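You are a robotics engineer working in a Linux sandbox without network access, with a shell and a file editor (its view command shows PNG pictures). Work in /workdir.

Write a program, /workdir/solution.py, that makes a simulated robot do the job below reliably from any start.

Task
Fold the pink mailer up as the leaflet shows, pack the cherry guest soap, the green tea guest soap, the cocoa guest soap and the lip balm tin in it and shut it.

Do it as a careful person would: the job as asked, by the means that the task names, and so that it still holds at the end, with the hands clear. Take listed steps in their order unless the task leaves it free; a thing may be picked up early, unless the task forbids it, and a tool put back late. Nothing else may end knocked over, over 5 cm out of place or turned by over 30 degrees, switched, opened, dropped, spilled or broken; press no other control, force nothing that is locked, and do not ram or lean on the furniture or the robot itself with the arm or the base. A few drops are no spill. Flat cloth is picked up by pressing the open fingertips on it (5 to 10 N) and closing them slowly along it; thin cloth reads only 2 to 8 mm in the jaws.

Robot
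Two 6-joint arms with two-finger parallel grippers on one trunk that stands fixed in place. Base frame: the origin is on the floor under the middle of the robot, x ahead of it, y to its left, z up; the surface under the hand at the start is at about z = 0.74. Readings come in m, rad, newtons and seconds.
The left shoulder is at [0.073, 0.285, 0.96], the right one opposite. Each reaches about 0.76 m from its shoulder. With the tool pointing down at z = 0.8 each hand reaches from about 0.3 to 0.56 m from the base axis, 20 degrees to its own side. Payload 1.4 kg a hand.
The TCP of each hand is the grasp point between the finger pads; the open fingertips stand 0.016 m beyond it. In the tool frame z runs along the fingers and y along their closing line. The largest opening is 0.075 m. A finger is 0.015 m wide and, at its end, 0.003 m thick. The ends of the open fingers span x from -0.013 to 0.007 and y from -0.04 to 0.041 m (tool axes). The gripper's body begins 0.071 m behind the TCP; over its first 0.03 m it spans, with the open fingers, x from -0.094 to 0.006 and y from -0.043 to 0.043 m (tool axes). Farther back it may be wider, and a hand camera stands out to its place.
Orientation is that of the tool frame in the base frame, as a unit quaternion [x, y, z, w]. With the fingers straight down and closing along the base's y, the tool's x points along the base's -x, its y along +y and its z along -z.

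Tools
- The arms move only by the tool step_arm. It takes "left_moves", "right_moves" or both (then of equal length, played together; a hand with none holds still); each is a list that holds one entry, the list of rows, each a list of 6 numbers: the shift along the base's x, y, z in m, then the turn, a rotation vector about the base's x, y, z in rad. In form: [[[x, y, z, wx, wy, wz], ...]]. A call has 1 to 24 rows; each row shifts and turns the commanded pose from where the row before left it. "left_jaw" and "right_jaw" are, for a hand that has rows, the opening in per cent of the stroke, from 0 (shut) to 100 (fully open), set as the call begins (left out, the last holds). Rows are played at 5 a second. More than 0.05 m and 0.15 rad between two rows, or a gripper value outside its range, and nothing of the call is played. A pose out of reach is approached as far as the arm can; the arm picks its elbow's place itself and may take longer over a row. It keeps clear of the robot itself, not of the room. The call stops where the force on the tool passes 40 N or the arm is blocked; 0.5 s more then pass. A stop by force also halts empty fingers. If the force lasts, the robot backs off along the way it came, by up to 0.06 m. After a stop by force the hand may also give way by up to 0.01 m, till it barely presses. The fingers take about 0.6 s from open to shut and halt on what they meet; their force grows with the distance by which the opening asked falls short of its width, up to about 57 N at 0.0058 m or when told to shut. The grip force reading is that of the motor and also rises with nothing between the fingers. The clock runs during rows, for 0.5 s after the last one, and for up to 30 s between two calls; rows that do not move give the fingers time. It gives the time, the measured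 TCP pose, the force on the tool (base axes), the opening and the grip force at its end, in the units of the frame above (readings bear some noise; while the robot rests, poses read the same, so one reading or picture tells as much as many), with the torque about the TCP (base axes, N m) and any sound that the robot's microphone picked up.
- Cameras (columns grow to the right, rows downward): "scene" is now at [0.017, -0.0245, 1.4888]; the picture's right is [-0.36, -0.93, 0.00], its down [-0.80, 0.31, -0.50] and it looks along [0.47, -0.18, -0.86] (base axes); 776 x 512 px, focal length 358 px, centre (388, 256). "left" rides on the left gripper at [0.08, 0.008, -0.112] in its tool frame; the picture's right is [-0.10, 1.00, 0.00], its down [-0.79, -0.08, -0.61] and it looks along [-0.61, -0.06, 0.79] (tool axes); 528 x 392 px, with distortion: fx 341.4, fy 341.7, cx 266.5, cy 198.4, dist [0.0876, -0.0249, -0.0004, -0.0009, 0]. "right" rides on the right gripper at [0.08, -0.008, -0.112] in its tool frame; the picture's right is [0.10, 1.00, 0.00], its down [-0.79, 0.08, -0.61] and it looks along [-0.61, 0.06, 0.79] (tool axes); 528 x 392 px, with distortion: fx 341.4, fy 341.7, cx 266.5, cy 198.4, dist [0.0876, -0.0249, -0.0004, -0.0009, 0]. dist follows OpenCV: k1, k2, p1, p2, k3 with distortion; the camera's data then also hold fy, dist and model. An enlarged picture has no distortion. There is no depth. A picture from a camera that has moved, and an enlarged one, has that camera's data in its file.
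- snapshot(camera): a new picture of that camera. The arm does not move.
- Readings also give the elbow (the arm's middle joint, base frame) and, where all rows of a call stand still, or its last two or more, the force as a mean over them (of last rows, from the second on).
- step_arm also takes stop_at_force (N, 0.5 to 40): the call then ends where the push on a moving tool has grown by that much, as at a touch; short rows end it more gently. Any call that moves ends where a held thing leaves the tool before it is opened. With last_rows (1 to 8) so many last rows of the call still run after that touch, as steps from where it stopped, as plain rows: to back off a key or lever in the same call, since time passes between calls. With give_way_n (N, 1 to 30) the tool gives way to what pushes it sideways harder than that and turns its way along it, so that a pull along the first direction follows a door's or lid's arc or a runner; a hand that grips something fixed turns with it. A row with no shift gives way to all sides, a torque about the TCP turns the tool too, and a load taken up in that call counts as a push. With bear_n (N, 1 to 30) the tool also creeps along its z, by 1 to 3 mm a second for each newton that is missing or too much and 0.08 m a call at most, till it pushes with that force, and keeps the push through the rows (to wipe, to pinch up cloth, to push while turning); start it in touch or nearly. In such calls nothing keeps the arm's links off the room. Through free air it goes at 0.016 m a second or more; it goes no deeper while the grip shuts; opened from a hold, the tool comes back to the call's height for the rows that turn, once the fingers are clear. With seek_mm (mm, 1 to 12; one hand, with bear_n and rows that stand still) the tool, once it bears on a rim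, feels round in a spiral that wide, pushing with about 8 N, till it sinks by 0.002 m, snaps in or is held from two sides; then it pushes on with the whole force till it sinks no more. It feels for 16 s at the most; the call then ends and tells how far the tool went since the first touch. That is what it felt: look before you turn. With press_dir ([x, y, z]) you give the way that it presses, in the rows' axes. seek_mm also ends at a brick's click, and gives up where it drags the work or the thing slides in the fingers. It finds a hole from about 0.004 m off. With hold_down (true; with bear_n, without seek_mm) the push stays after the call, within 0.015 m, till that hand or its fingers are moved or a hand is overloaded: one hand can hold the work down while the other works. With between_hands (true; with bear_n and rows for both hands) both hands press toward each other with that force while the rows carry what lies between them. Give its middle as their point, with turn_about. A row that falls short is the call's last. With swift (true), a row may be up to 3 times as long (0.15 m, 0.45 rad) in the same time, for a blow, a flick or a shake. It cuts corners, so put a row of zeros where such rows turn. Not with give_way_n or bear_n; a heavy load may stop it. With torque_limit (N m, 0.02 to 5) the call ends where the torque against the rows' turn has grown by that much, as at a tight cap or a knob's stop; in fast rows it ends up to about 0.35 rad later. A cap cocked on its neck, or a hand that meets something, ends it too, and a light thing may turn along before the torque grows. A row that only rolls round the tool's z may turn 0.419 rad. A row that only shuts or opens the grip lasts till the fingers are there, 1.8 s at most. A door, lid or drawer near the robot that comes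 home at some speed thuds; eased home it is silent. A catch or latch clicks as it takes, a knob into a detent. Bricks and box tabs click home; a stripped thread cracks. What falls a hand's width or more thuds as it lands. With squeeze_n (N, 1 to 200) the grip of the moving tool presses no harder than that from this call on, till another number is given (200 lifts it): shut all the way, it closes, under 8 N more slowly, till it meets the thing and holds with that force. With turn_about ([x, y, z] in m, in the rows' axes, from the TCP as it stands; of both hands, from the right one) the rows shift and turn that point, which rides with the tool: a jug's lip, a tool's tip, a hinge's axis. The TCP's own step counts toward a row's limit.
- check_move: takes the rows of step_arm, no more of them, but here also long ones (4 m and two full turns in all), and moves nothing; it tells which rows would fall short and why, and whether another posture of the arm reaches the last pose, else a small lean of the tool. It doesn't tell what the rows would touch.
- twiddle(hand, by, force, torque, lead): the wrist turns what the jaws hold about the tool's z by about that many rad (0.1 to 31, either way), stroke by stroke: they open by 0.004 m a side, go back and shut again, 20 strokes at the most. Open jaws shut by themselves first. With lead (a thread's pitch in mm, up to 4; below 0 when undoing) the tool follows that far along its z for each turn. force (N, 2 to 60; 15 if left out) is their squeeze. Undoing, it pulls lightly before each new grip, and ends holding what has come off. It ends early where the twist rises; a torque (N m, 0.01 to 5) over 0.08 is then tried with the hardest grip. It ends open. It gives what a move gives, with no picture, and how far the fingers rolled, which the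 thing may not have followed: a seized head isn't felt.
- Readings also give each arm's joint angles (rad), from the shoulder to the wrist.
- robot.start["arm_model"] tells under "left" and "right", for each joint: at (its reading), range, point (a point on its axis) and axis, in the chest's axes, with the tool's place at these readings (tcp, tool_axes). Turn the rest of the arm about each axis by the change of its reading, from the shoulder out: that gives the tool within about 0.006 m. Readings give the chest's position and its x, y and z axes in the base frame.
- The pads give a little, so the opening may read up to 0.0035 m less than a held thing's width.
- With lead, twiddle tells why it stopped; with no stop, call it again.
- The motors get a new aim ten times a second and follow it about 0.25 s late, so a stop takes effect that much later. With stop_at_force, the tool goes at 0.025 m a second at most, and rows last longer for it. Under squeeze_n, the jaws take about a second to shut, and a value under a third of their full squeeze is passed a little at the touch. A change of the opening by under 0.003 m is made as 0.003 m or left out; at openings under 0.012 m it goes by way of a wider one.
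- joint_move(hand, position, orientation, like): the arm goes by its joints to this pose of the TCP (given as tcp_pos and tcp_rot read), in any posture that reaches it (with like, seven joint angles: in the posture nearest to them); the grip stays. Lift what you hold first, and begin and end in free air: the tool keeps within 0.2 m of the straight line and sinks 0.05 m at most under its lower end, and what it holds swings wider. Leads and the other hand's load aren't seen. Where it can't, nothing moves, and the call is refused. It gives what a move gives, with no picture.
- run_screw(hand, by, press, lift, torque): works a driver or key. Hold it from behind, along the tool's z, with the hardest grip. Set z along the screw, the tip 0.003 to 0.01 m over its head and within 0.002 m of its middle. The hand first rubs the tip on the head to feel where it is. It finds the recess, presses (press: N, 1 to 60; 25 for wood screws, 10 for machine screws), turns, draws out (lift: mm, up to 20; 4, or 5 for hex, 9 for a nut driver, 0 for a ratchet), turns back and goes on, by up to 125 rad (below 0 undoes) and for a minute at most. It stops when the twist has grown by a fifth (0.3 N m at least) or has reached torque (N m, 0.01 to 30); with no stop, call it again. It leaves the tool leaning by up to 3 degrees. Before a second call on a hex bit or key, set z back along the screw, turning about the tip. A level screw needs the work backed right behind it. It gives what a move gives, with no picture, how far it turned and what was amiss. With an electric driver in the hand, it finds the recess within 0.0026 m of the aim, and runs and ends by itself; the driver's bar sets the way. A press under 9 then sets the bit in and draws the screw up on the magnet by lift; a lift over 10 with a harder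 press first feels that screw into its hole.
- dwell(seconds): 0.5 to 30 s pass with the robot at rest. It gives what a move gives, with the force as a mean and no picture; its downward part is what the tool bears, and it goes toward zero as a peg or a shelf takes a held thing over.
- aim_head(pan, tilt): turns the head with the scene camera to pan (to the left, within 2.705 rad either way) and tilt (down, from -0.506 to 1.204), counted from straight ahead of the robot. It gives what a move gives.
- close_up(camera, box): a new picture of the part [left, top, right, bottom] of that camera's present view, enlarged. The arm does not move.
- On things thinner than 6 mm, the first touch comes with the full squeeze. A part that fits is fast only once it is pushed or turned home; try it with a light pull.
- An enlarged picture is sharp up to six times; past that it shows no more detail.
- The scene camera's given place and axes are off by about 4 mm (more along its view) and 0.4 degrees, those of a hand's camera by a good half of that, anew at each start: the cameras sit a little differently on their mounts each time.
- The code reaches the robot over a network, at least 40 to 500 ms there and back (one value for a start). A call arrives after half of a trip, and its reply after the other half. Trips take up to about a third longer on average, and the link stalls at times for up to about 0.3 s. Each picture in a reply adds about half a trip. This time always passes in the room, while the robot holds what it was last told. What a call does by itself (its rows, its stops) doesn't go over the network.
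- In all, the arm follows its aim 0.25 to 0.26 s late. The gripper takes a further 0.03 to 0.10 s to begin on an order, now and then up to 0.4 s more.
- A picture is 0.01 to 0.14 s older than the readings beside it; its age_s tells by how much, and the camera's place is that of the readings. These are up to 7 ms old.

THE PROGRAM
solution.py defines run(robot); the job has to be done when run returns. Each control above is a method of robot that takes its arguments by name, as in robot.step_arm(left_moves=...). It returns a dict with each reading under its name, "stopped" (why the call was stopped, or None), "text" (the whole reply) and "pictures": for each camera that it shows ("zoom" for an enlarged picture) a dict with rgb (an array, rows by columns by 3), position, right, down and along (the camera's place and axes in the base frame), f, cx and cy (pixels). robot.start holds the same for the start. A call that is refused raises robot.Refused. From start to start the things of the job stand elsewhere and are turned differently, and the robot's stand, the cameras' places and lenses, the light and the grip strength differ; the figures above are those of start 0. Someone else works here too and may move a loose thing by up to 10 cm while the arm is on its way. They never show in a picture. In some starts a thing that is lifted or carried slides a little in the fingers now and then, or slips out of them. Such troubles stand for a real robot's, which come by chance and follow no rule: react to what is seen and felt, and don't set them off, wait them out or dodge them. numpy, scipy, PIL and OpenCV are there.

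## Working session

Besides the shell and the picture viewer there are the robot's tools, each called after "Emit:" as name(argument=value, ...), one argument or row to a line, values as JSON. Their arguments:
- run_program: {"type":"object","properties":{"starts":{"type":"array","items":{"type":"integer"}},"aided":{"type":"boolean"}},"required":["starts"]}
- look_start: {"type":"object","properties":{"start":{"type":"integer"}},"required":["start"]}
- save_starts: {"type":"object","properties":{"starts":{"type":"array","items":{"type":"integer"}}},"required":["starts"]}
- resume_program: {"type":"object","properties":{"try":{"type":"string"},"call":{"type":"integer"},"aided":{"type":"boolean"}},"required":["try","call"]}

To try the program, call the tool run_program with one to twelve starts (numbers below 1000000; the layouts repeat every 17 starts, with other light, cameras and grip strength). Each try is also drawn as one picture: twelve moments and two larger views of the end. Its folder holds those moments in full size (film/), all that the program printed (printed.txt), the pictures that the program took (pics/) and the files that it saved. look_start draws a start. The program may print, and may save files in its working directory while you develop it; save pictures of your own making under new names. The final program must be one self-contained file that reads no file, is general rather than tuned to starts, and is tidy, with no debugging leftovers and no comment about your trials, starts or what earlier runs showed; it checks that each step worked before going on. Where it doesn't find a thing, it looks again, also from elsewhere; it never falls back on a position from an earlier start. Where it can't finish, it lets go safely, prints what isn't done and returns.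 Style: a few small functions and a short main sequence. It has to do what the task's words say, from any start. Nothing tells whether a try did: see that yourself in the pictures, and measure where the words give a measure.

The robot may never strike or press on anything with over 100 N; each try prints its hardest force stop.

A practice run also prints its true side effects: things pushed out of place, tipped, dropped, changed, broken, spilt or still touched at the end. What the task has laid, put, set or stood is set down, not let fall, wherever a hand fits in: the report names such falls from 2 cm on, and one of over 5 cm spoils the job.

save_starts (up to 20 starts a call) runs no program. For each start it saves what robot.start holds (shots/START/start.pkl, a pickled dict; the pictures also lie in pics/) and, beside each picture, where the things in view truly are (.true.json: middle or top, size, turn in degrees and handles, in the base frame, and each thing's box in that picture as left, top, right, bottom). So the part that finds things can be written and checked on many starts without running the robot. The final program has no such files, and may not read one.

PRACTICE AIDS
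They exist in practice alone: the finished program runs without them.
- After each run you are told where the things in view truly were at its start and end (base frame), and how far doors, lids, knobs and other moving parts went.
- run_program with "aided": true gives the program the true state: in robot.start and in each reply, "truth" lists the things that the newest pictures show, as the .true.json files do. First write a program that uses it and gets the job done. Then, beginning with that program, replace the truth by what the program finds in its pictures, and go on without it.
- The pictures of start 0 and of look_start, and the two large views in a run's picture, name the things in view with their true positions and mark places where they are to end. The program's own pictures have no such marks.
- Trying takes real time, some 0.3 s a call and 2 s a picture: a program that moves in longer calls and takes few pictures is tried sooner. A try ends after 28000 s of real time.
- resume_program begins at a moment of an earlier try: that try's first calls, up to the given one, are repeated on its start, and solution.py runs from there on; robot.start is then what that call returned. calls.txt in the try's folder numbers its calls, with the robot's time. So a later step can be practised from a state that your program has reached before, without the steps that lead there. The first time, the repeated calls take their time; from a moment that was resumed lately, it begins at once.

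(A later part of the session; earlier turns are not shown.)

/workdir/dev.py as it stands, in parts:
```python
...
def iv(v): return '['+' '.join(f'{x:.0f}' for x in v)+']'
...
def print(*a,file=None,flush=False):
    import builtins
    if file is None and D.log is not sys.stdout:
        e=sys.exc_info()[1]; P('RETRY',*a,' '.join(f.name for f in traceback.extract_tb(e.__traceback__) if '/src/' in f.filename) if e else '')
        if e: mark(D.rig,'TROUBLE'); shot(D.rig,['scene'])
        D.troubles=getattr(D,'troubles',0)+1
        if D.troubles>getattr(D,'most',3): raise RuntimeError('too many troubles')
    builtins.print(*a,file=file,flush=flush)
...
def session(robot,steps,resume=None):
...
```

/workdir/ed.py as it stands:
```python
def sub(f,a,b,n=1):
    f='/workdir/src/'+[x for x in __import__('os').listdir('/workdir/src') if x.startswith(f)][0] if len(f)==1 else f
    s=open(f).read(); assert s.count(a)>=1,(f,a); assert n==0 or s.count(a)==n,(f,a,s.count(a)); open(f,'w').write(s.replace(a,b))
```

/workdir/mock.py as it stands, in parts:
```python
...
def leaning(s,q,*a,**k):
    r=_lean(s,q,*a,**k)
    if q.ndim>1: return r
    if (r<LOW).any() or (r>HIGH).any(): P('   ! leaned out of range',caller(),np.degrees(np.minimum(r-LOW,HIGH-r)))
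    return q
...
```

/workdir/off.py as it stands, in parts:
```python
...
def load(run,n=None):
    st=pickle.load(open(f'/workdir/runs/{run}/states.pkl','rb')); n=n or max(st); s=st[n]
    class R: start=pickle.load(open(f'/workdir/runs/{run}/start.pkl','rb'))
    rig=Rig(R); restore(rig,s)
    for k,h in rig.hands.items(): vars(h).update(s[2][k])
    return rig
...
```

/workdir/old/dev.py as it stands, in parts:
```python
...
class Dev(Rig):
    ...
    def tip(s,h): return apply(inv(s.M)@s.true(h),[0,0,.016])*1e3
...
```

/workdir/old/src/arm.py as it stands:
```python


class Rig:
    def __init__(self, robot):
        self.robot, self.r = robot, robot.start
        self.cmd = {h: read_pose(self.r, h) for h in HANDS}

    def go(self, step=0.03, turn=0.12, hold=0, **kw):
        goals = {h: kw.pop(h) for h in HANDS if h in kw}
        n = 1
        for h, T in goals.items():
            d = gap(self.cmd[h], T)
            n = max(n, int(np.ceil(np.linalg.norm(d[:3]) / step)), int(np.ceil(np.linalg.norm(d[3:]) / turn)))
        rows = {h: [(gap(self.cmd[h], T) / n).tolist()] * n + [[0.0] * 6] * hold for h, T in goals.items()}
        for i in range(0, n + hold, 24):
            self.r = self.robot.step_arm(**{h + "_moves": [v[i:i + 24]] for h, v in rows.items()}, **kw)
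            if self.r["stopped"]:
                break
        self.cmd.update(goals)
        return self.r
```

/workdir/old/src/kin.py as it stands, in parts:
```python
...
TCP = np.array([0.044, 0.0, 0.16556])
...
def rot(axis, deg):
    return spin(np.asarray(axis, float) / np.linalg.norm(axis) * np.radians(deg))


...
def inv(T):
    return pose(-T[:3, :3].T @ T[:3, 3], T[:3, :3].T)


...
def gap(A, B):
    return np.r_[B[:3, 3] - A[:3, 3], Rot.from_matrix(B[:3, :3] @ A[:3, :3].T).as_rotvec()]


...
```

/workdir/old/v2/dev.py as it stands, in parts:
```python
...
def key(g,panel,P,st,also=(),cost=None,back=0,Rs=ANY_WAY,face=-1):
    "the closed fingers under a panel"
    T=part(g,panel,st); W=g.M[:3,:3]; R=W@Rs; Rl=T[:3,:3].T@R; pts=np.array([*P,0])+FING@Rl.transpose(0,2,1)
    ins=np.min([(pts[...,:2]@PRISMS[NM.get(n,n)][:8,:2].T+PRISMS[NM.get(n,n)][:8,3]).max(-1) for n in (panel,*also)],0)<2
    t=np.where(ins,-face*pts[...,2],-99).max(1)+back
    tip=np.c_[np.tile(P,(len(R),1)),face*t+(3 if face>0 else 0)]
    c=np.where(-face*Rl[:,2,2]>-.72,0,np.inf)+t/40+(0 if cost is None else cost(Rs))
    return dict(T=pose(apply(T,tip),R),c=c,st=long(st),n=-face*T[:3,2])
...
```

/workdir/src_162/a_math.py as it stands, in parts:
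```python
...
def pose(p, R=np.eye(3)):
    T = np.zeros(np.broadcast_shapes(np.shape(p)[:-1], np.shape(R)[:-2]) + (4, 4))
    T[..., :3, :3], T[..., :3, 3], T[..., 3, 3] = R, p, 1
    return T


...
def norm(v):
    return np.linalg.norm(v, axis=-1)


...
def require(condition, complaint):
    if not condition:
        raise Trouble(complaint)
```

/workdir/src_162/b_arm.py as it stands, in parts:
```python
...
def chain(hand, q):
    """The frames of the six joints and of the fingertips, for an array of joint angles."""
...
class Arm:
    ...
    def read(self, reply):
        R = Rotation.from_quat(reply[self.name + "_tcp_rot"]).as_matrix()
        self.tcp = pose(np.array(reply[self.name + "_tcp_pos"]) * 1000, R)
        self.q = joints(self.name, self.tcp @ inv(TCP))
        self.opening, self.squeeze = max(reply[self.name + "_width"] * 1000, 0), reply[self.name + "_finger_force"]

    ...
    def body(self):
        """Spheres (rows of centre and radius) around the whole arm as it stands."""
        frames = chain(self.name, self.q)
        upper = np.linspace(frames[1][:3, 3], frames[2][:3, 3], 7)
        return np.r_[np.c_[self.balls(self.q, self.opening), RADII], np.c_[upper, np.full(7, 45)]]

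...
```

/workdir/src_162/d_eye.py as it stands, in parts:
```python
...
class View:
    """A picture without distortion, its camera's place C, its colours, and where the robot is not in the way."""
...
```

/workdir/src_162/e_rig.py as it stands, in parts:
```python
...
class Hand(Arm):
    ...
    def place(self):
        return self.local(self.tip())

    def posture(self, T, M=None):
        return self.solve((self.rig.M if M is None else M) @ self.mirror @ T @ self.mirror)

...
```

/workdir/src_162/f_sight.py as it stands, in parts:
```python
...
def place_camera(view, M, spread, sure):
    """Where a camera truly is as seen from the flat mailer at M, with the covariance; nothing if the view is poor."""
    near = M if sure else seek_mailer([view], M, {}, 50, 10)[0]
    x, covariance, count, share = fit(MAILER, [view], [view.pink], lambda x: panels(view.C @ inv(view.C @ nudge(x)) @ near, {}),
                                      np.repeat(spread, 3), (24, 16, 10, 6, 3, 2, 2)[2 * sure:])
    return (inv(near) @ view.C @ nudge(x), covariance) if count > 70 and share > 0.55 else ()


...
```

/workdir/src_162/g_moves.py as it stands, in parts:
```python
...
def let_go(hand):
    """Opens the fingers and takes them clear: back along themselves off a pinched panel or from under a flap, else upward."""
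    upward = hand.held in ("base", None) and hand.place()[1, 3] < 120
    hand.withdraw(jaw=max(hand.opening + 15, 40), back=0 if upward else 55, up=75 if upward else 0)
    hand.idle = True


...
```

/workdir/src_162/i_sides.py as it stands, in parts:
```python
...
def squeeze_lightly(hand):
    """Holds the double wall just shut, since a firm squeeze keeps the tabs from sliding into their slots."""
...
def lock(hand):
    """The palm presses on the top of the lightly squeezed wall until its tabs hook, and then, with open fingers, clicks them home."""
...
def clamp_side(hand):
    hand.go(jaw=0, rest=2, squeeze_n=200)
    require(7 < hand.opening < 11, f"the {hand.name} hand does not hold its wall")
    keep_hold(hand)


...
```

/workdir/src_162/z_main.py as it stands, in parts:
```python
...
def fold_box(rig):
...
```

```bash
cd /workdir; cat src/b_arm.py | sed -n 1,134p
```

```text
# The arms. The working point of a hand is the middle between its fingertips.
DOWN = np.diag([-1.0, 1.0, -1.0])
UPPER, FORE, CRANK, WRIST = 263.93, 245.0, 60.06, 74.73
TIP, TCP = np.array([44.0, 0.0, 181.56]), pose([0, 0, -16.0])
LOW = np.array([-2.583, -1.536, 0.5, -1.536, -1.536, -2.059])
HIGH = np.array([3.019, 2.059, 3.054, 1.536, 1.536, 2.059])
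STIFFNESS = np.array([80, 80, 80, 10, 10, 10]) * 1000.0
FRICTION = np.radians([0.3, 0.8, 0.5, 0.5, 0.4, 0.3])
SHELF = np.array([[-1000, -440, 795], [162, 440, 860]])

# Spheres that cover an arm: link (6 hand, 3 wrist, 2 forearm), x, y, z, radius, and whether it rides on a finger.
# Those with a y have a twin on the other side.
BALLS = [(6, 0, 1, -5, 5, 1), (6, -1, 2, -15, 7, 1), (6, -4, 2, -26, 9, 1), (6, -17, 2, -26, 6, 1), (6, -3, 3, -42, 9, 1),
         (6, -16, 3, -42, 9, 1), (6, -30, 3, -40, 7, 1), (6, -4, 6, -60, 11, 1), (6, -24, 6, -60, 11, 1),
         (6, -46, 6, -58, 10, 1), (6, -6, 10, -80, 13, 1), (6, -35, 10, -78, 13, 1), (6, -62, 10, -76, 13, 1),
         (6, -85, 12, -79, 13, 1), (6, -10, 30, -100, 15, 0), (6, -44, 30, -100, 15, 0), (6, -82, 30, -101, 15, 0),
         (6, -10, 0, -100, 15, 0), (6, -84, 0, -111, 20, 0), (6, -44, 0, -134, 31, 0), (6, -45, 0, -177, 33, 0),
         (6, 84, 0, -137, 20, 0), (6, 45, 0, -140, 10, 0), (6, 10, 0, -140, 10, 0),
         (3, -73, 0, 78, 30, 0), (3, -71, 0, 51, 30, 0), (3, -5, 0, 4, 49, 0),
         (2, -60, 0, 195, 38, 0), (2, -60, 0, 135, 37, 0), (2, -60, 0, 75, 40, 0)]
BALLS = np.array(BALLS + [(k, x, -y, z, r, -f) for k, x, y, z, r, f in BALLS if y], float)
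RADII = BALLS[:, 4]
AT_TIP = (BALLS[:, 0] == 6) & (BALLS[:, 3] > -30)


def shoulder(hand):
    return np.array([60.0, 300.0 * SIDE[hand], 960.0])


def chain(hand, q):
    """The frames of the six joints and of the fingertips, for an array of joint angles."""
    s = SIDE[hand]
    steps = ((shoulder(hand), 2, -s), (20 * X, 1, 1), (UPPER * Z, 1, 1), ([-CRANK, 0, FORE], 1, 1),
             (WRIST * Z, 0, -s), (0 * Z, 2, -s))
    frames = [np.eye(4)]
    for k, (link, axis, sign) in enumerate(steps):
        frames.append(frames[-1] @ pose(link, turns(axis, sign * q[..., k])))
    return frames[1:] + [frames[-1] @ pose(TIP)]


def joints(hand, T):
    """The joint angles for an array of fingertip poses; out of reach, the elbow's angle falls under its range."""
    s, R = SIDE[hand], T[..., :3, :3]
    w = T[..., :3, 3] - R @ TIP - shoulder(hand)
    yaw = np.arctan2(w[..., 1], w[..., 0])
    R = turns(2, -yaw) @ R
    pitch = np.arctan2(R[..., 0, 2], R[..., 2, 2]) % (2 * np.pi)
    R = turns(1, -pitch) @ R
    r, z = norm(w[..., :2]) - 20 - WRIST * np.sin(pitch), w[..., 2] - WRIST * np.cos(pitch)
    fore = np.hypot(FORE, CRANK)
    c = (r * r + z * z - UPPER ** 2 - fore ** 2) / (2 * UPPER * fore)
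    bend = np.arccos(np.clip(c, -1, 1))
    q2 = np.arctan2(r, z) - np.arctan2(fore * np.sin(bend), UPPER + fore * np.cos(bend))
    q3 = bend + np.arctan2(CRANK, FORE) - np.maximum(c - 1, 0) * 10
    return np.stack([-s * yaw, q2, q3, pitch - q2 - q3, -s * np.arctan2(-R[..., 1, 2], R[..., 2, 2]),
                     -s * np.arctan2(-R[..., 0, 1], R[..., 0, 0])], -1)


def jacobian(hand, q, point=ZERO):
    """How a point of the hand shifts (three columns) and the hand turns (three more) with each joint."""
    frames, s = np.stack(chain(hand, q), -3), SIDE[hand]
    axes = (frames[..., :6, :3, :3] @ np.array([-s * Z, Y, Y, Y, -s * X, -s * Z])[..., None])[..., 0]
    levers = frames[..., 6:, :3, :] @ [*point, 1] - frames[..., :6, :3, 3]
    return np.concatenate([np.cross(axes, levers), axes], -1)


def spheres(hand, q, opening):
    frames, local = chain(hand, q), BALLS[:, 1:4] + np.outer(BALLS[:, 5], Y) * opening / 2
    centres = np.zeros(q.shape[:-1] + (len(BALLS), 3), np.float32)
    for k in (2, 3, 6):
        on = BALLS[:, 0] == k
        centres[..., on, :] = local[on] @ np.swapaxes(frames[k][..., :3, :3], -1, -2) + frames[k][..., None, :3, 3]
    return centres


def shelf_gap(centres):
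    to_shelf = norm(np.maximum(0, np.maximum(SHELF[0] - centres, centres - SHELF[1])))
    return (np.minimum(to_shelf, norm(abs(centres) - shoulder("left")) - 62) - RADII).min(-1)


def arm_gap(a, b):
    d = (a * a).sum(-1)[..., :, None] + (b * b).sum(-1)[..., None, :] - 2 * a @ np.swapaxes(b, -1, -2)
    return (np.sqrt(np.maximum(d, 0)) - RADII[:, None] - RADII).min((-1, -2))


class Arm:
    """One arm: its joints as read and as commanded, and the errors between what is read and what is true."""

    def __init__(self, name, reply):
        self.name, self.errors = name, np.zeros(17)
        self.read(reply)
        self.aim = self.q
        self.mount = TCP @ inv(self.tcp) @ camera_pose(reply["pictures"][name])

    def read(self, reply):
        R = Rotation.from_quat(reply[self.name + "_tcp_rot"]).as_matrix()
        self.tcp = pose(np.array(reply[self.name + "_tcp_pos"]) * 1000, R)
        self.q = joints(self.name, self.tcp @ inv(TCP))
        self.opening, self.squeeze = max(reply[self.name + "_width"] * 1000, 0), reply[self.name + "_finger_force"]

    def stand(self, errors=None):
        e = self.errors if errors is None else errors
        return pose(e[12:15]) @ about(shoulder(self.name), spin([e[15], e[16], 0]))

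    def tip(self, q=None, errors=None):
        e = self.errors if errors is None else errors
        return self.stand(e) @ chain(self.name, (self.q if q is None else q) + e[:6])[6]

    def camera(self, q=None, errors=None):
        return self.tip(q, errors) @ self.mount @ nudge((self.errors if errors is None else errors)[6:12])

    def solve(self, T):
        return joints(self.name, inv(self.stand()) @ T) - self.errors[:6]

    def balls(self, q, opening):
        return apply(self.stand(), spheres(self.name, q + self.errors[:6], opening))

    def body(self):
        """Spheres (rows of centre and radius) around the whole arm as it stands."""
        frames = chain(self.name, self.q)
        upper = np.linspace(frames[1][:3, 3], frames[2][:3, 3], 7)
        return np.r_[np.c_[self.balls(self.q, self.opening), RADII], np.c_[upper, np.full(7, 45)]]

    def leaning(self, q, force, point=ZERO, torque=ZERO, most=0.15):
        """The command that makes the soft joints rest at q while the hand pushes with this force, or as hard as it may."""
        lag = jacobian(self.name, q, point) @ np.r_[force, torque] / STIFFNESS
        return q + lag / np.maximum(abs(lag).max(-1, keepdims=True) / most, 1)

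    def push(self):
        """The force with which the fingertips push, from how far the joints trail their command."""
        J = jacobian(self.name, self.q)[:, :3]
        return np.linalg.lstsq(J / (STIFFNESS * FRICTION)[:, None], (self.aim - self.q) / FRICTION, rcond=None)[0]
```

```bash
cd /workdir; for r in runs/162_start*/; do echo "## $r"; grep -A1 "STOPPED" $r/log.txt | grep -v "^--" | cut -c1-130 | grep -v "^$" | head -4; done; for r in 12 16 204 28; do echo "## $r"; awk '/=== .* lock/{f=1;print;next} /===/{f=0} f' runs/162_start$r/log.txt | cut -c1-120 | grep -v choose | head -50; done
```

```text
## runs/162_start12/
## runs/162_start16/
## runs/162_start19/
## runs/162_start204/
   STOPPED l q[55 37 127 -34 -3 -68] aim[55 40 129 -22 -6 -66] ["left joints allow a turn about the tool's z of", 'stopped in row 
92 hold_box/press_down l[-75 42 30]P[0 0 0]w2.1/57 F=41 M[422 -161 -27 3] STOP stopped in row 2 (left hand): the arm was blocked; 
## runs/162_start205/
## runs/162_start21/
## runs/162_start24/
## runs/162_start25/
## runs/162_start27/
   STOPPED l q[49 45 104 -14 37 39] aim[48 52 109 -0 33 38] ["left joints allow a turn about the tool's z of", 'stopped in row 18 
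214 lock/press l[48 97 24]P[0 0 0]w15.2/0 lt=91 li=89 STOP stopped in row 18 (left hand): the arm was blocked; the commanded pose 
## runs/162_start28/
## runs/162_start32/
   STOPPED l q[42 40 116 -23 28 30] aim[42 47 121 -9 25 29] ["left joints allow a turn about the tool's z of", 'stopped in row 24 
272 lock/press l[46 99 23]P[0 0 0]w14.9/0 li=88 lt=91 M[416 -78 -5 0] STOP stopped in row 24 (left hand): the arm was blocked; the
## runs/162_start6/
   STOPPED l q[47 52 93 -14 32 24] aim[47 61 96 -0 28 26] ["left joints allow a turn about the tool's z of", 'stopped in row 13 (l
269 lock/press l[53 102 39]P[0 0 0]w9.2/24  STOP stopped in row 13 (left hand): the arm was blocked; the commanded pose is now the
   STOPPED l q[47 52 92 -13 32 25] aim[47 59 96 -2 28 26] r q[11 33 143 -46 18 16] aim[12 36 145 -36 16 15] ["left joints allow a 
271 lock/press l[54 100 39]P[0 0 0]w9.2/23  M[441 -161 -10 0] STOP stopped in row 12 (left hand): the arm was blocked; the command
## 12
=== 245 lock left t=443 real=949
246 lock/press l[43 100 21]P[-1 2 -4]w9.0/21 
247 lock/press l[42 101 19]P[-0 2 -9]w9.0/20 
248 lock/press l[40 102 16]P[0 2 -11]w9.0/20 
   LAG 0.19
249 lock/press l[40 102 15]P[-0 3 -10]w9.0/20 lt=72 li=108
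   LAG 0.18
250 lock/press l[40 101 16]P[-0 2 -11]w9.0/20 
   LAG 0.19
251 lock/press l[44 101 22]P[-0 1 -6]w9.0/20 
252 lock/press l[37 101 12]P[-0 2 -13]w14.8/0 lt=89 li=90 [click, click]
   LAG 0.22
253 lock/press l[37 101 12]P[-0 2 -13]w14.8/0 
   LAG 0.22
254 fold_side/lock l[44 100 23]P[-0 0 0]w15.1/0 
255 fold_side/clamp_side l[44 101 23]P[-0 0 0]w8.6/57 
256 keep_hold/press_down l[41 99 18]P[-0 1 -9]w8.6/57 
257 let_go/withdraw r[42 102 18]P[-0 -0 -0]w2.2/57 
258 let_go/withdraw r[42 102 18]P[-0 -0 -0]w40.0/0 rfe=87
259 let_go/withdraw r[41 104 85]P[-3 0 3]w40.0/0 
=== 288 lock right t=524 real=1164
289 lock/press r[44 97 24]P[0 1 -4]w8.6/30 
290 lock/press r[42 99 22]P[0 1 -7]w8.6/30 
291 lock/press r[40 99 21]P[2 2 -11]w8.6/30 rt=74 ri=106
292 lock/press r[41 99 20]P[2 2 -10]w8.6/30 
293 lock/press r[40 99 20]P[2 1 -11]w9.0/31 rt=76 ri=104
294 lock/press r[45 98 24]P[-0 1 -4]w8.6/31 
295 lock/press r[40 98 19]P[-1 2 -13]w14.8/0 rt=90 ri=90 [click, click]
   LAG 0.21
296 fold_side/lock r[46 97 26]P[-1 0 0]w14.8/0 
297 fold_side/clamp_side r[46 98 26]P[-1 0 1]w8.6/57 
298 keep_hold/press_down r[44 97 23]P[1 1 -10]w8.6/57 
299 let_go/withdraw l[42 104 22]P[-0 -0 -1]w8.6/57 
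300 let_go/withdraw l[42 102 22]P[-1 0 0]w39.6/0 ro=90
301 let_go/withdraw l[40 104 89]P[-2 0 2]w39.6/0 
## 16
=== 228 lock left t=403 real=864
229 lock/press l[44 98 23]P[1 1 -7]w9.0/21 
230 lock/press l[42 99 20]P[0 2 -9]w9.0/21 
231 lock/press l[40 101 16]P[-0 3 -11]w9.0/22 lt=72 li=108
   LAG 0.20
232 lock/press l[40 101 16]P[-0 3 -11]w9.1/22 lt=75 li=106
   LAG 0.19
233 lock/press l[41 101 16]P[0 3 -11]w9.1/22 lbe=90
   LAG 0.19
234 lock/press l[45 99 23]P[1 0 -8]w9.1/21 lt=76 li=104
235 lock/press l[39 100 13]P[-0 2 -14]w14.8/0 lt=92 li=88 [click, click]
   LAG 0.22
236 lock/press l[39 100 13]P[-0 2 -14]w14.8/0 
   LAG 0.22
237 fold_side/lock l[45 98 25]P[1 -0 -2]w15.1/0 
238 fold_side/clamp_side l[46 99 25]P[1 -0 -2]w8.8/55 
239 keep_hold/press_down l[42 99 19]P[-0 1 -9]w8.8/55 
240 let_go/withdraw r[44 101 14]P[-0 -0 0]w2.1/55 
241 let_go/withdraw r[44 101 14]P[-0 -0 0]w40.0/0 rfe=88
242 let_go/withdraw r[40 102 84]P[-0 -0 0]w40.0/0 
=== 271 lock right t=481 real=1075
272 lock/press r[42 99 24]P[1 1 -7]w8.8/24 
273 lock/press r[41 99 22]P[2 1 -12]w8.8/24 
274 lock/press r[40 100 21]P[2 1 -14]w8.8/24 
   LAG 0.19
275 lock/press r[41 99 21]P[3 1 -14]w8.8/24 rt=73
   LAG 0.18
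276 lock/press r[41 100 21]P[3 1 -15]w8.8/25 ri=107
   LAG 0.19
277 lock/press r[43 99 23]P[2 1 -9]w8.8/24 
278 lock/press r[35 99 16]P[1 1 -15]w14.8/0 ri=90 rt=90 [click, click]
   LAG 0.22
279 fold_side/lock r[42 99 22]P[-1 0 0]w15.0/0 
280 fold_side/clamp_side r[42 99 22]P[1 0 -1]w8.7/55 
281 keep_hold/press_down r[40 98 20]P[0 0 -9]w8.7/55 
282 let_go/withdraw l[42 101 25]P[0 -1 -1]w8.7/55 
283 let_go/withdraw l[42 100 25]P[0 -0 -1]w39.6/0 
284 let_go/withdraw l[41 102 90]P[-1 0 1]w39.6/0 
## 204
=== 229 lock left t=349 real=789
230 lock/press l[42 100 21]P[1 1 -4]w8.8/24 
231 lock/press l[42 101 19]P[0 2 -7]w8.8/25 lt=78 li=103
232 lock/press l[40 104 17]P[1 3 -9]w8.8/25 lt=80 li=100 [click, click]
233 lock/press l[41 104 16]P[1 3 -9]w8.8/24 
234 lock/press l[42 103 16]P[1 2 -14]w14.7/0 lt=91 li=88
   LAG 0.16
235 fold_side/lock l[46 99 23]P[-0 0 -1]w14.9/0 
236 fold_side/clamp_side l[46 101 23]P[0 -0 -1]w8.6/58 
237 keep_hold/press_down l[42 101 19]P[1 1 -12]w8.6/56 
238 let_go/withdraw r[40 100 18]P[1 -0 -1]w2.1/57 
239 let_go/withdraw r[40 98 19]P[1 -0 -1]w40.1/0 rfe=90
240 let_go/withdraw r[35 98 88]P[2 0 -2]w40.1/0 
=== 268 lock right t=409 real=952
269 lock/press r[45 98 25]P[-1 0 -5]w8.8/25 
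270 lock/press r[43 98 23]P[0 1 -10]w8.8/25 
   LAG 0.17
271 lock/press r[42 98 21]P[0 1 -12]w8.8/25 
   LAG 0.21
272 lock/press r[42 97 22]P[1 1 -12]w8.8/25 
   LAG 0.19
273 lock/press r[42 97 22]P[1 1 -13]w8.8/25 
   LAG 0.21
274 lock/press r[45 98 25]P[1 0 -8]w8.8/25 
275 lock/press r[37 97 16]P[-2 1 -10]w14.9/0 rt=91 ri=88 [click, click]
   LAG 0.21
276 fold_side/lock r[45 99 24]P[-1 -0 2]w14.9/0 
277 fold_side/clamp_side r[45 99 24]P[0 -0 0]w8.8/57 
278 keep_hold/press_down r[43 98 21]P[-1 0 -7]w8.6/57 
279 let_go/withdraw l[43 101 23]P[-0 0 -0]w8.6/57 
280 let_go/withdraw l[44 100 24]P[-0 -0 -1]w39.7/0 
281 let_go/withdraw l[42 104 89]P[-1 0 1]w39.7/0 
## 28
=== 211 lock left t=328 real=793
212 lock/press l[42 100 21]P[-1 2 -2]w8.7/33 
213 lock/press l[41 100 20]P[-1 2 -4]w8.7/32 
214 lock/press l[39 101 17]P[-0 3 -7]w8.7/33 lt=70 li=110
215 lock/press l[39 102 17]P[-0 3 -6]w8.7/33 
216 lock/press l[39 102 17]P[-0 3 -7]w8.7/33 
217 lock/press l[42 100 21]P[-1 1 -2]w8.7/34 
218 lock/press l[40 100 18]P[-0 2 -12]w14.6/0 
   LAG 0.18
219 fold_side/lock l[46 99 25]P[-1 0 1]w14.6/0 
220 lock/squeeze_lightly l[45 100 26]P[0 0 -0]w9.0/20  M[413 -35 4 0]
221 lock/squeeze_lightly l[46 98 26]P[-1 0 1]w16.1/0 lt=69 li=105
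222 lock/squeeze_lightly l[46 100 26]P[-0 -0 0]w9.0/22 li=111
223 lock/squeeze_lightly l[46 98 26]P[-1 0 1]w15.8/1 li=105
224 lock/squeeze_lightly l[46 100 26]P[-0 -0 0]w9.3/5 li=111
225 lock/press l[44 100 23]P[0 1 -6]w9.3/6 lt=70
226 lock/press l[44 101 22]P[-1 2 -8]w9.3/6 lt=72 li=108
227 lock/press l[43 102 20]P[-0 2 -10]w9.6/7 lt=80 li=100 [click, click]
228 lock/press l[42 103 19]P[0 2 -10]w9.6/6 lt=82 li=98
229 lock/press l[41 101 17]P[0 2 -15]w15.2/0 lt=91 li=89
   LAG 0.20
230 fold_side/lock l[48 99 24]P[-0 -0 -1]w15.5/0 
231 fold_side/clamp_side l[48 101 24]P[-0 -0 -1]w8.7/59 
232 keep_hold/press_down l[44 100 20]P[0 1 -11]w8.7/59 
233 let_go/withdraw r[39 99 17]P[-0 -0 -0]w1.9/59 
234 let_go/withdraw r[39 99 17]P[0 -0 -1]w40.0/0 rfe=82
235 let_go/withdraw r[34 101 85]P[-1 0 1]w40.0/0 
=== 264 lock right t=422 real=1049
265 lock/press r[43 97 24]P[0 1 -5]w8.7/33 
266 lock/press r[42 98 22]P[0 1 -9]w8.7/33 
   LAG 0.16
267 lock/press r[41 98 21]P[1 1 -13]w8.7/34 
   LAG 0.21
268 lock/press r[41 98 21]P[3 1 -15]w8.7/34 
   LAG 0.21
269 lock/press r[41 98 21]P[3 1 -15]w8.7/33 
   LAG 0.22
270 lock/press r[44 98 25]P[3 0 -10]w8.7/34 ro=90
271 lock/press r[33 99 13]P[0 2 -13]w14.6/0 rt=91 ri=89 [click, click]
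   LAG 0.22
272 fold_side/lock r[41 101 21]P[0 -0 1]w14.6/0 
273 fold_side/clamp_side r[41 99 21]P[0 0 1]w8.7/59 
274 keep_hold/press_down r[38 97 18]P[1 1 -10]w8.7/59 
275 let_go/withdraw l[45 102 24]P[-0 -0 -0]w8.7/59 
276 let_go/withdraw l[45 100 24]P[0 -0 -1]w39.7/0 lt=90
277 let_go/withdraw l[42 102 91]P[-1 0 1]w39.7/0 
```

```bash
cd /workdir; cat > t8.py <<'E'
exec(open('dev.py').read())
import re
for R in sorted(glob.glob('runs/162_start*/')):
    st=pickle.load(open(R+'states.pkl','rb'))
    class Rb: start=pickle.load(open(R+'start.pkl','rb'))
    log=open(R+'log.txt').read()
    for m in re.finditer(r'=== (\d+) lock (\w+)',log):
        rig=Rig(Rb); s=st[int(m[1])]; vars(rig).update(s[0])
        for n,h in rig.hands.items(): vars(h).update(s[2][n])
        hand=rig.hands[m[2]]
        rest = hand.posture(pose(np.minimum(hand.place()[:3, 3], [45, 199, 25]), rot(Y, -2) @ hand.place()[:3, :3]))
        o=''
        for down,up in ((25,6),(35,10),(42,15),(24,0)):
            lever = np.cross(hand.tip()[:3, :3] @ -PALM, up * Z)
            a=hand.leaning(rest, (up - down) * Z, PALM, lever, 0.24)
            g=gap(chain(hand.name,rest)[6]@TCP,chain(hand.name,a)[6]@TCP)
            o+=f' {norm(g[:3]):.0f}mm/{norm(g[3:]):.2f}'
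        seg=log[m.end():].split('===')[0]
        print(R[9:],m[2][0],iv(np.degrees(rest)),o,'BLOCK' if 'blocked' in seg else '', seg.count('lock/press'))
E
python3 t8.py; grep -n "PALM" src/*.py | head
```

```text
start12/ l [38 38 119 -26 29 26]  103mm/0.30 131mm/0.39 133mm/0.39 143mm/0.44  8
start12/ r [29 36 126 -30 26 19]  92mm/0.27 116mm/0.34 117mm/0.34 131mm/0.41  7
start16/ l [50 44 104 -15 37 37]  112mm/0.33 143mm/0.42 148mm/0.42 153mm/0.46  8
start16/ r [15 30 141 -40 16 8]  81mm/0.25 102mm/0.32 100mm/0.31 120mm/0.39  7
start19/ l [42 31 133 -35 23 23]  91mm/0.28 115mm/0.36 116mm/0.36 130mm/0.42  7
start19/ r [32 30 139 -34 24 20]  76mm/0.24 96mm/0.30 95mm/0.29 112mm/0.36  7
start204/ l [55 49 95 1 41 44]  100mm/0.27 128mm/0.35 132mm/0.35 137mm/0.39  5
start204/ r [9 25 154 -54 10 5]  78mm/0.26 98mm/0.32 95mm/0.31 107mm/0.36  7
start205/ r [34 34 130 -28 27 23]  82mm/0.25 103mm/0.31 103mm/0.30 118mm/0.37  4
start205/ l [37 33 132 -30 28 26]  86mm/0.27 109mm/0.34 109mm/0.34 122mm/0.39  7
start24/ l [45 38 120 -19 36 32]  87mm/0.26 111mm/0.33 113mm/0.33 122mm/0.37  7
start24/ r [28 30 139 -36 25 21]  79mm/0.25 99mm/0.31 99mm/0.31 115mm/0.37  7
start25/ l [52 40 117 -23 39 29]  96mm/0.28 122mm/0.36 124mm/0.36 133mm/0.41  49
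start25/ r [20 25 150 -45 19 19]  76mm/0.25 95mm/0.31 93mm/0.31 111mm/0.38  4
start27/ l [48 45 104 -12 37 39]  107mm/0.31 136mm/0.39 140mm/0.40 146mm/0.43 BLOCK 7
start27/ r [15 30 142 -42 12 10]  84mm/0.26 105mm/0.33 104mm/0.32 123mm/0.40  7
start28/ l [43 35 124 -21 37 34]  86mm/0.26 109mm/0.33 111mm/0.33 120mm/0.38  12
start28/ r [30 31 136 -39 21 14]  90mm/0.28 113mm/0.35 113mm/0.35 127mm/0.41  7
start32/ r [25 30 140 -36 24 23]  79mm/0.25 99mm/0.31 98mm/0.30 115mm/0.37  7
start32/ l [42 40 116 -21 27 30]  100mm/0.29 127mm/0.37 129mm/0.37 140mm/0.42 BLOCK 9
start6/ l [47 53 91 -9 28 27]  119mm/0.31 151mm/0.40 155mm/0.40 163mm/0.45 BLOCK 19
start6/ l [46 53 88 -7 26 26]  120mm/0.31 153mm/0.40 157mm/0.40 165mm/0.45 BLOCK 26
start6/ l [46 54 86 -4 26 27]  120mm/0.31 152mm/0.39 157mm/0.39 164mm/0.44 BLOCK 18
start6/ l [46 55 85 -4 25 26]  122mm/0.31 155mm/0.39 159mm/0.40 166mm/0.45 BLOCK 23
src/g_moves.py:6:PALM = np.array([6.0, 0, -87])
src/g_moves.py:142:    hand.bear(carry(hand, -16 * Z, point=0.6 * PALM) if hand.held == "base" else carry(hand, -12 * Z), **options)
src/g_moves.py:155:        return carry(hand, -5 * Z, -200 * X, 0.6 * PALM, roll=-13)
src/i_sides.py:5:PROP = key((-35, 100, 65), tilt(0, 54), ZERO, PALM, jaw=50)
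src/i_sides.py:180:        lever = np.cross(hand.tip()[:3, :3] @ -PALM, up * Z)
src/i_sides.py:181:        hand.go(hand.leaning(rest, (up - down) * Z, PALM, lever, 0.24), step=4, turn=0.03, **options)
```

```bash
cd /workdir; awk '/=== .* roll_over left/{f=1} /=== .* hold_box left/{if(f)exit} f' runs/162_start25/log.txt | cut -c1-110 | grep -v "choose\|LAG" | head -110; tail -2 runs/162_start25/log.txt | cut -c1-500
```

```text
=== 253 roll_over left t=376 real=835
254 fold_side/roll_over l[14 130 100]P[-0 -2 1] lfe=92 lt=14 li=11 lbe=98
255 fold_side/roll_over l[14 113 86]P[-0 -1 -1] lfe=97 lt=51 li=13 lbe=102
256 fold_side/roll_over l[23 104 80]P[-1 -0 -2] lfe=100 lt=60 li=17
257 fold_side/roll_over l[31 96 61]P[-2 1 -2] lfe=96 lt=46 li=64
258 fold_side/roll_over l[33 97 48]P[0 2 -4] lfe=93 lt=40 li=83 lbe=92
259 fold_side/close_wall l[40 92 40]P[2 2 -4]w66.0/0 lo=88 lfe=89 lt=36 li=94
260 fold_side/close_wall l[43 88 35]P[2 4 -3]w56.2/1 lt=35 li=98
261 fold_side/close_wall l[43 89 34]P[3 4 -6]w44.2/11 lt=33 li=104
262 fold_side/close_wall l[46 93 33]P[5 3 -9]w35.9/21 li=111 rfe=91
263 fold_side/close_wall l[51 99 34]P[5 0 -9]w20.8/41 lt=44 li=117 lbe=91 M[384 -102 -9 0]
=== 263 lock left t=389 real=867
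264 lock/squeeze_wall l[51 101 36]P[2 -1 -2]w10.1/24 lo=90 lt=54 li=123
265 lock/press l[49 101 32]P[1 0 -7]w9.1/19 lt=59 li=120
266 lock/press l[48 102 30]P[0 1 -11]w9.4/20 
267 lock/press l[46 102 28]P[1 1 -14]w9.6/21 
268 lock/press l[46 103 27]P[1 2 -13]w9.6/21 
269 lock/press l[47 102 28]P[2 1 -14]w9.6/21 
270 lock/press l[50 102 32]P[2 -0 -10]w9.6/21 
271 lock/press l[42 102 21]P[1 1 -14]w14.8/1 lt=69 li=106
272 fold_side/lock l[48 100 30]P[1 -1 -2]w14.8/2 
273 lock/squeeze_lightly l[48 101 30]P[1 -0 -2]w9.1/33 li=112 M[384 -105 -9 0]
274 lock/squeeze_lightly l[49 99 31]P[1 -0 -2]w16.4/0 lt=63 li=110
275 lock/squeeze_lightly l[49 100 31]P[1 -0 -2]w9.4/28 li=116
276 lock/squeeze_lightly l[49 99 31]P[0 -0 -1]w16.4/1 lt=62 li=111
277 lock/squeeze_lightly l[48 100 31]P[1 -0 -2]w9.9/3 li=117
278 lock/press l[47 101 28]P[0 1 -7]w9.9/3 lt=63
279 lock/press l[45 101 26]P[1 1 -10]w9.9/3 
280 lock/press l[43 102 23]P[1 2 -12]w10.1/3 lt=65 li=115
281 lock/press l[43 103 23]P[2 2 -12]w10.1/4 
282 lock/press l[44 102 24]P[1 2 -13]w10.1/4 
283 lock/press l[48 101 28]P[2 -0 -8]w10.4/4 lt=66 li=113
284 lock/press l[42 100 21]P[1 1 -15]w15.6/0 lt=70 li=104
285 fold_side/lock l[50 99 31]P[1 -0 -2]w14.8/1 lt=64 li=109
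286 lock/squeeze_lightly l[50 101 31]P[1 -1 -2]w9.9/8 lt=68 li=112
287 lock/press l[47 100 27]P[1 1 -7]w9.9/7 
288 lock/press l[46 100 25]P[1 1 -10]w9.6/7 
289 lock/press l[44 101 23]P[1 2 -12]w9.9/7 
290 lock/press l[43 102 22]P[1 2 -11]w9.9/8 
291 lock/press l[44 101 23]P[1 2 -12]w9.9/8 
292 lock/press l[47 100 28]P[1 0 -8]w9.9/8 lt=70 li=110
293 lock/press l[42 100 21]P[1 1 -15]w15.1/0 lt=72 li=102
294 fold_side/lock l[49 99 30]P[1 -1 -2]w15.1/1 
295 lock/squeeze_lightly l[50 100 30]P[1 -1 -2]w9.4/31 lt=69 li=111
296 lock/squeeze_lightly l[50 98 30]P[1 -0 -1]w16.6/0 lt=65 li=107
297 lock/squeeze_lightly l[50 100 30]P[1 -1 -2]w9.6/7 lt=68 li=112
298 lock/press l[47 100 27]P[1 0 -7]w9.6/6 
299 lock/press l[46 100 25]P[1 1 -10]w9.9/6 
300 lock/press l[44 101 23]P[1 2 -12]w9.9/7 lt=70 li=110
301 lock/press l[43 102 22]P[1 2 -11]w9.9/7 
302 lock/press l[44 101 22]P[1 2 -12]w9.9/7 
303 lock/press l[48 99 27]P[1 0 -7]w9.9/7 
304 lock/press l[42 100 21]P[1 1 -14]w14.8/0 
305 fold_side/lock l[50 99 30]P[0 -0 -1]w15.1/1 lt=68 li=107
306 lock/squeeze_lightly l[50 101 30]P[1 -1 -1]w9.9/6 li=112
307 lock/press l[48 99 27]P[1 0 -7]w9.9/6 
308 lock/press l[46 100 25]P[1 1 -9]w9.9/6 
309 lock/press l[45 100 23]P[1 2 -12]w9.9/7 lt=70
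310 lock/press l[44 102 22]P[1 2 -11]w9.9/7 li=110
311 lock/press l[44 102 22]P[1 1 -12]w9.9/7 
312 lock/press l[48 100 27]P[1 0 -7]w9.9/6 
313 lock/press l[43 99 21]P[1 2 -14]w14.8/0 
314 fold_side/lock l[51 98 30]P[1 -0 -2]w15.1/0 
315 lock/squeeze_lightly l[50 100 30]P[1 -1 -2]w9.9/9 li=111
316 lock/press l[48 100 27]P[1 0 -7]w9.9/8 
317 lock/press l[46 100 25]P[1 1 -10]w9.9/8 
318 lock/press l[45 100 23]P[1 2 -12]w9.9/8 
319 lock/press l[43 102 22]P[2 2 -12]w9.9/8 
320 lock/press l[44 101 22]P[1 2 -12]w9.9/9 
321 lock/press l[48 100 27]P[1 0 -8]w9.9/8 li=109
322 lock/press l[43 99 21]P[0 2 -14]w14.8/1 lt=71 li=103
323 fold_side/lock l[51 99 30]P[0 -0 -1]w14.8/1 
324 lock/squeeze_lightly l[51 100 30]P[0 -0 -1]w9.9/5 lt=68 li=112
325 lock/press l[48 100 27]P[0 1 -6]w9.9/5 
326 lock/press l[46 100 25]P[0 1 -9]w9.9/6 
327 lock/press l[44 101 22]P[0 2 -11]w9.9/6 lt=70 li=110
328 lock/press l[44 101 22]P[1 2 -11]w9.9/6 
329 lock/press l[45 100 23]P[1 2 -11]w9.9/6 
330 lock/press l[49 99 27]P[0 0 -7]w9.9/6 
331 lock/press l[43 99 20]P[0 2 -14]w14.8/0 lt=80 li=99 [click, click]
332 fold_side/lock l[51 98 29]P[0 -0 -1]w15.1/0 
333 fold_side/clamp_side l[50 99 29]P[0 -0 -1]w9.1/52  M[384 -107 -8 0]
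334 keep_hold/press_down l[47 98 24]P[0 1 -10]w9.1/52 
335 let_go/withdraw r[41 102 18]P[-0 -0 -0]w2.1/52 
336 let_go/withdraw r[42 101 19]P[-0 -0 -1]w40.0/0 rfe=79 M[386 -109 -8 0]
337 let_go/withdraw r[39 102 89]P[-1 0 1]w40.0/0 
LEFT [] {'left_outer': 90, 'left_front_ear': 90, 'left_top': 80, 'left_inner': 100, 'front': 89, 'left_back_ear': 90, 'right_inner': 90, 'back': 91, 'right_top': 90, 'right_outer': 90, 'right_front_ear': 90, 'right_back_ear': 90, 'left_wing': 89, 'lid': 91, 'right_wing': 89, 'tuck': 89}
=== 542 END t=915 real=2026
```

```bash
cd /workdir; cat ed.py; python3 - <<'E'
from ed import sub
sub('i','''    def press(down, up, **options):
        lever = np.cross(hand.tip()[:3, :3] @ -PALM, up * Z)
        hand.go(hand.leaning(rest, (up - down) * Z, PALM, lever, 0.24), step=4, turn=0.03, **options)

    for count in range(7):
        if count:
            squeeze_lightly(hand)
        for load in ((15, 3), (25, 6), (35, 10), (42, 15), (35, 10), (10, 0)):
            press(*load, rest=4)
            if "click" in rig.heard:
                press(42, 15, rest=4)
                break
        press(24, 0, jaw=15, squeeze_n=200, rest=15 if "click" in rig.heard else 4)
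        hand.go(rest)
        if "click" in rig.heard:
            break
''','''    def lag(down, up):
        return hand.leaning(rest, (up - down) * Z, PALM, np.cross(hand.tip()[:3, :3] @ -PALM, up * Z), 0.24) - rest

    def press(hard, **options):
        hand.go(*rest + lag(12, 2) + np.outer(PULSE, hard - lag(12, 2)), step=45, turn=0.14, **options)

    for count, effort in enumerate((1, 1, 1.1, 1.2, 1.3, 1.3, 1.3)):
        if count:
            squeeze_lightly(hand)
        hand.go(rest + lag(12, 2), step=4, turn=0.03, rest=2)
        for load in ((25, 6), (35, 10), (42, 15)):
            press(effort * lag(*load))
        press(effort * lag(24, 0), jaw=15, squeeze_n=200)
        if "click" in rig.heard:
            press(effort * lag(24, 0))
        hand.go(rest)
        if "click" in rig.heard:
            break
''')
sub('i','''PROP = key(''','''# A hard push swells and fades within one call, as an arm that ends a call far behind its command counts as blocked.
PULSE = np.minimum(1, np.minimum(np.arange(1, 25) / 6, np.arange(23, -1, -1) / 4))
PROP = key(''')
sub('f','''def place_camera(view, M, spread, sure):''','''def place_camera(view, M, spread, sure, least=0.55):''')
sub('f','''if count > 70 and share > 0.55 else ()''','''if count > 125 * least and share > least else ()''')
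sub('f','''    require(misfit < 2.5, "the views of the mailer do not agree")
    found = [place_camera(view, rig.M, (12, 0.012), False) for view in (before, after)]
    require(all(found) and norm(gap(inv(found[0][0]), inv(found[1][0]))[:2]) < 5, "the mailer does not lie where it lay")
    rig.scene = rig.M @ found[1][0]
''','''    require(misfit < 2.5 and all(norm(hand.errors[12:14]) < 22 for hand in hands), "the views of the mailer do not agree")
    if places := [found[0] for view in (before, after) if (found := place_camera(view, rig.M, (12, 0.012), False, 0.3))]:
        require(norm(gap(inv(places[0]), inv(places[-1]))[:2]) < 7, "the mailer does not lie where it lay")
        rig.scene = rig.M @ places[-1]
''')
E
cat > t9.py <<'E'
exec(open('dev.py').read())
import json
from PIL import Image
R='runs/162_start21/'
st=pickle.load(open(R+'states.pkl','rb'))
class Rb: start=pickle.load(open(R+'start.pkl','rb'))
rig=Rig(Rb); s=st[53]
vars(rig).update(s[0])
for n,h in rig.hands.items(): vars(h).update(s[2][n])
def pic(n):
    p=json.load(open(R+f'pics/{n:03d}_zoom.json')); p['rgb']=np.array(Image.open(R+f'pics/{n:03d}_zoom.png').convert('RGB')); return p
balls=np.concatenate([h.body() for h in rig.hands.values()])
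for n in (6,59,64,65,74):
    v=View(pic(n),rig.scene,balls); r=place_camera(v,rig.M,(12,0.012),False,0.3)
    print(n,v.f, r and gap(inv(rig.scene)@rig.M,inv(r[0]))*[1,1,1,57,57,57])
E
python3 t9.py; cat devmode.sh; cat solution.py
```

```text
def sub(f,a,b,n=1):
    f='/workdir/src/'+[x for x in __import__('os').listdir('/workdir/src') if x.startswith(f)][0] if len(f)==1 else f
    s=open(f).read(); assert s.count(a)>=1,(f,a); assert n==0 or s.count(a)==n,(f,a,s.count(a)); open(f,'w').write(s.replace(a,b))
6 1500.5 [-15.1  -0.3  10.4   0.1   0.6  -0. ]
59 351.2 ()
64 1506.8 [-15.1  -0.1  10.6   0.1   0.6  -0. ]
65 1579.5 [-15.5  -1.    7.4   0.1   0.3   0.1]
74 1500.5 [-15.1  -0.3  10.6   0.1   0.6  -0. ]
printf "exec(open('/workdir/dev.py').read())\ndef run(robot): session(robot,whole)\n" > solution.py
exec(open('/workdir/dev.py').read())
def run(robot): session(robot,whole)
```

```bash
cd /workdir; cat > solution.py <<'E'
exec(open('/workdir/dev.py').read())
def go(rig):
    hand=rig.hands['left']; lock(hand); clamp_side(hand); let_go(hand.mate); fold_box(rig)
def run(robot): session(robot,go,('162_start6',261))
E
```

```text
(no output)
```

Emit:
resume_program(
  try="162_start6",
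  call=261,
  aided=true,
)

```text
start 6: the program ran to its end; ended at 548 s after 73 calls; force stops 0; side effects: none; picture: runs/163_start6/film.png
truly, at the start (base frame, m): pink mailer middle [0.466, -0.187, 0.741], turned -92.0 degrees; cherry guest soap middle [0.435, 0.124, 0.757], turned -90.0 degrees; pink mailer inside top [0.47, -0.187, 0.743], turned -92.0 degrees; green tea guest soap middle [0.535, 0.124, 0.757], turned -90.0 degrees; cocoa guest soap middle [0.421, -0.5, 0.757], turned -90.0 degrees; lip balm tin middle [0.521, -0.5, 0.757], turned -90.0 degrees; pink mailer left front ear middle [0.377, -0.055, 0.741], turned to -0.0 degrees (shut 90.0, open 0.0); pink mailer left inner wall middle [0.474, 0.017, 0.741], turned to 0.0 degrees (shut 90.0, open 0.0); pink mailer left wall top middle [0.473, -0.017, 0.741], turned to 0.0 degrees (shut 90.0, open 0.0); pink mailer left outer wall middle [0.471, -0.052, 0.741], turned to 0.0 degrees (shut 90.0, open 0.0); pink mailer front wall middle [0.371, -0.183, 0.741], turned to 0.0 degrees (shut 90.0, open 0.0); order board middle [0.485, 0.124, 0.744], turned -90.0 degrees; pink mailer left back ear middle [0.565, -0.062, 0.741], turned to 0.0 degrees (shut 90.0, open 0.0); sample board middle [0.471, -0.5, 0.744], turned -90.0 degrees; pink mailer right front ear middle [0.367, -0.312, 0.741], turned to -0.0 degrees (shut 90.0, open 0.0); pink mailer right inner wall middle [0.458, -0.391, 0.741], turned to 0.0 degrees (shut 90.0, open 0.0)
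truly, at the end (base frame, m): pink mailer middle [0.406, -0.089, 0.741], turned -99.0 degrees; cherry guest soap middle [0.431, 0.136, 0.757], turned -86.0 degrees; pink mailer inside top [0.41, -0.09, 0.743], turned -99.0 degrees; green tea guest soap middle [0.531, 0.142, 0.757], turned -87.0 degrees; cocoa guest soap middle [0.421, -0.5, 0.757], turned -90.0 degrees; lip balm tin middle [0.521, -0.5, 0.757], turned -90.0 degrees; pink mailer tuck flap middle [0.471, -0.1, 0.957], turned to -0.4 degrees (shut 90.0, open 0.0); pink mailer right lid wing middle [0.452, -0.214, 0.868], turned to 1.2 degrees (shut 90.0, open 0.0); pink mailer right wall top middle [0.39, -0.188, 0.805], turned to 90.2 degrees (shut 90.0, open 0.0); pink mailer right front ear middle [0.355, -0.182, 0.772], turned to 89.6 degrees (shut 90.0, open 0.0); pink mailer lid middle [0.471, -0.1, 0.867], turned to 0.7 degrees (shut 90.0, open 0.0); pink mailer right inner wall middle [0.391, -0.184, 0.773], turned to 89.2 degrees (shut 90.0, open 0.0); pink mailer right outer wall middle [0.39, -0.191, 0.773], turned to 89.6 degrees (shut 90.0, open 0.0); pink mailer front wall middle [0.343, -0.079, 0.773], turned to 89.1 degrees (shut 90.0, open 0.0); pink mailer right back ear middle [0.426, -0.194, 0.772], turned to 89.6 degrees (shut 90.0, open 0.0); pink mailer back wall middle [0.47, -0.099, 0.773], turned to 89.1 degrees (shut 90.0, open 0.0)
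truly, parts that move: pink mailer left front ear turns from 90 (shut) to 0 (open) degrees: -0 at the start, -0 to 150.8 on the way, 89.6 at the end; pink mailer left inner wall turns from 90 (shut) to 0 (open) degrees: 0 at the start, -0.3 to 122.8 on the way, 90 at the end; pink mailer left wall top turns from 90 (shut) to 0 (open) degrees: 0 at the start, -0.4 to 90.6 on the way, 89.4 at the end; pink mailer left outer wall turns from 90 (shut) to 0 (open) degrees: 0 at the start, 0 to 91.5 on the way, 89.6 at the end; pink mailer front wall turns from 90 (shut) to 0 (open) degrees: 0 at the start, 0 to 89.8 on the way, 89.1 at the end; pink mailer left back ear turns from 90 (shut) to 0 (open) degrees: 0 at the start, -0.9 to 169.2 on the way, 89.6 at the end; pink mailer right front ear turns from 90 (shut) to 0 (open) degrees: -0 at the start, -0 to 158.2 on the way, 89.6 at the end; pink mailer right inner wall turns from 90 (shut) to 0 (open) degrees: 0 at the start, -1.9 to 107.3 on the way, 89.2 at the end
```

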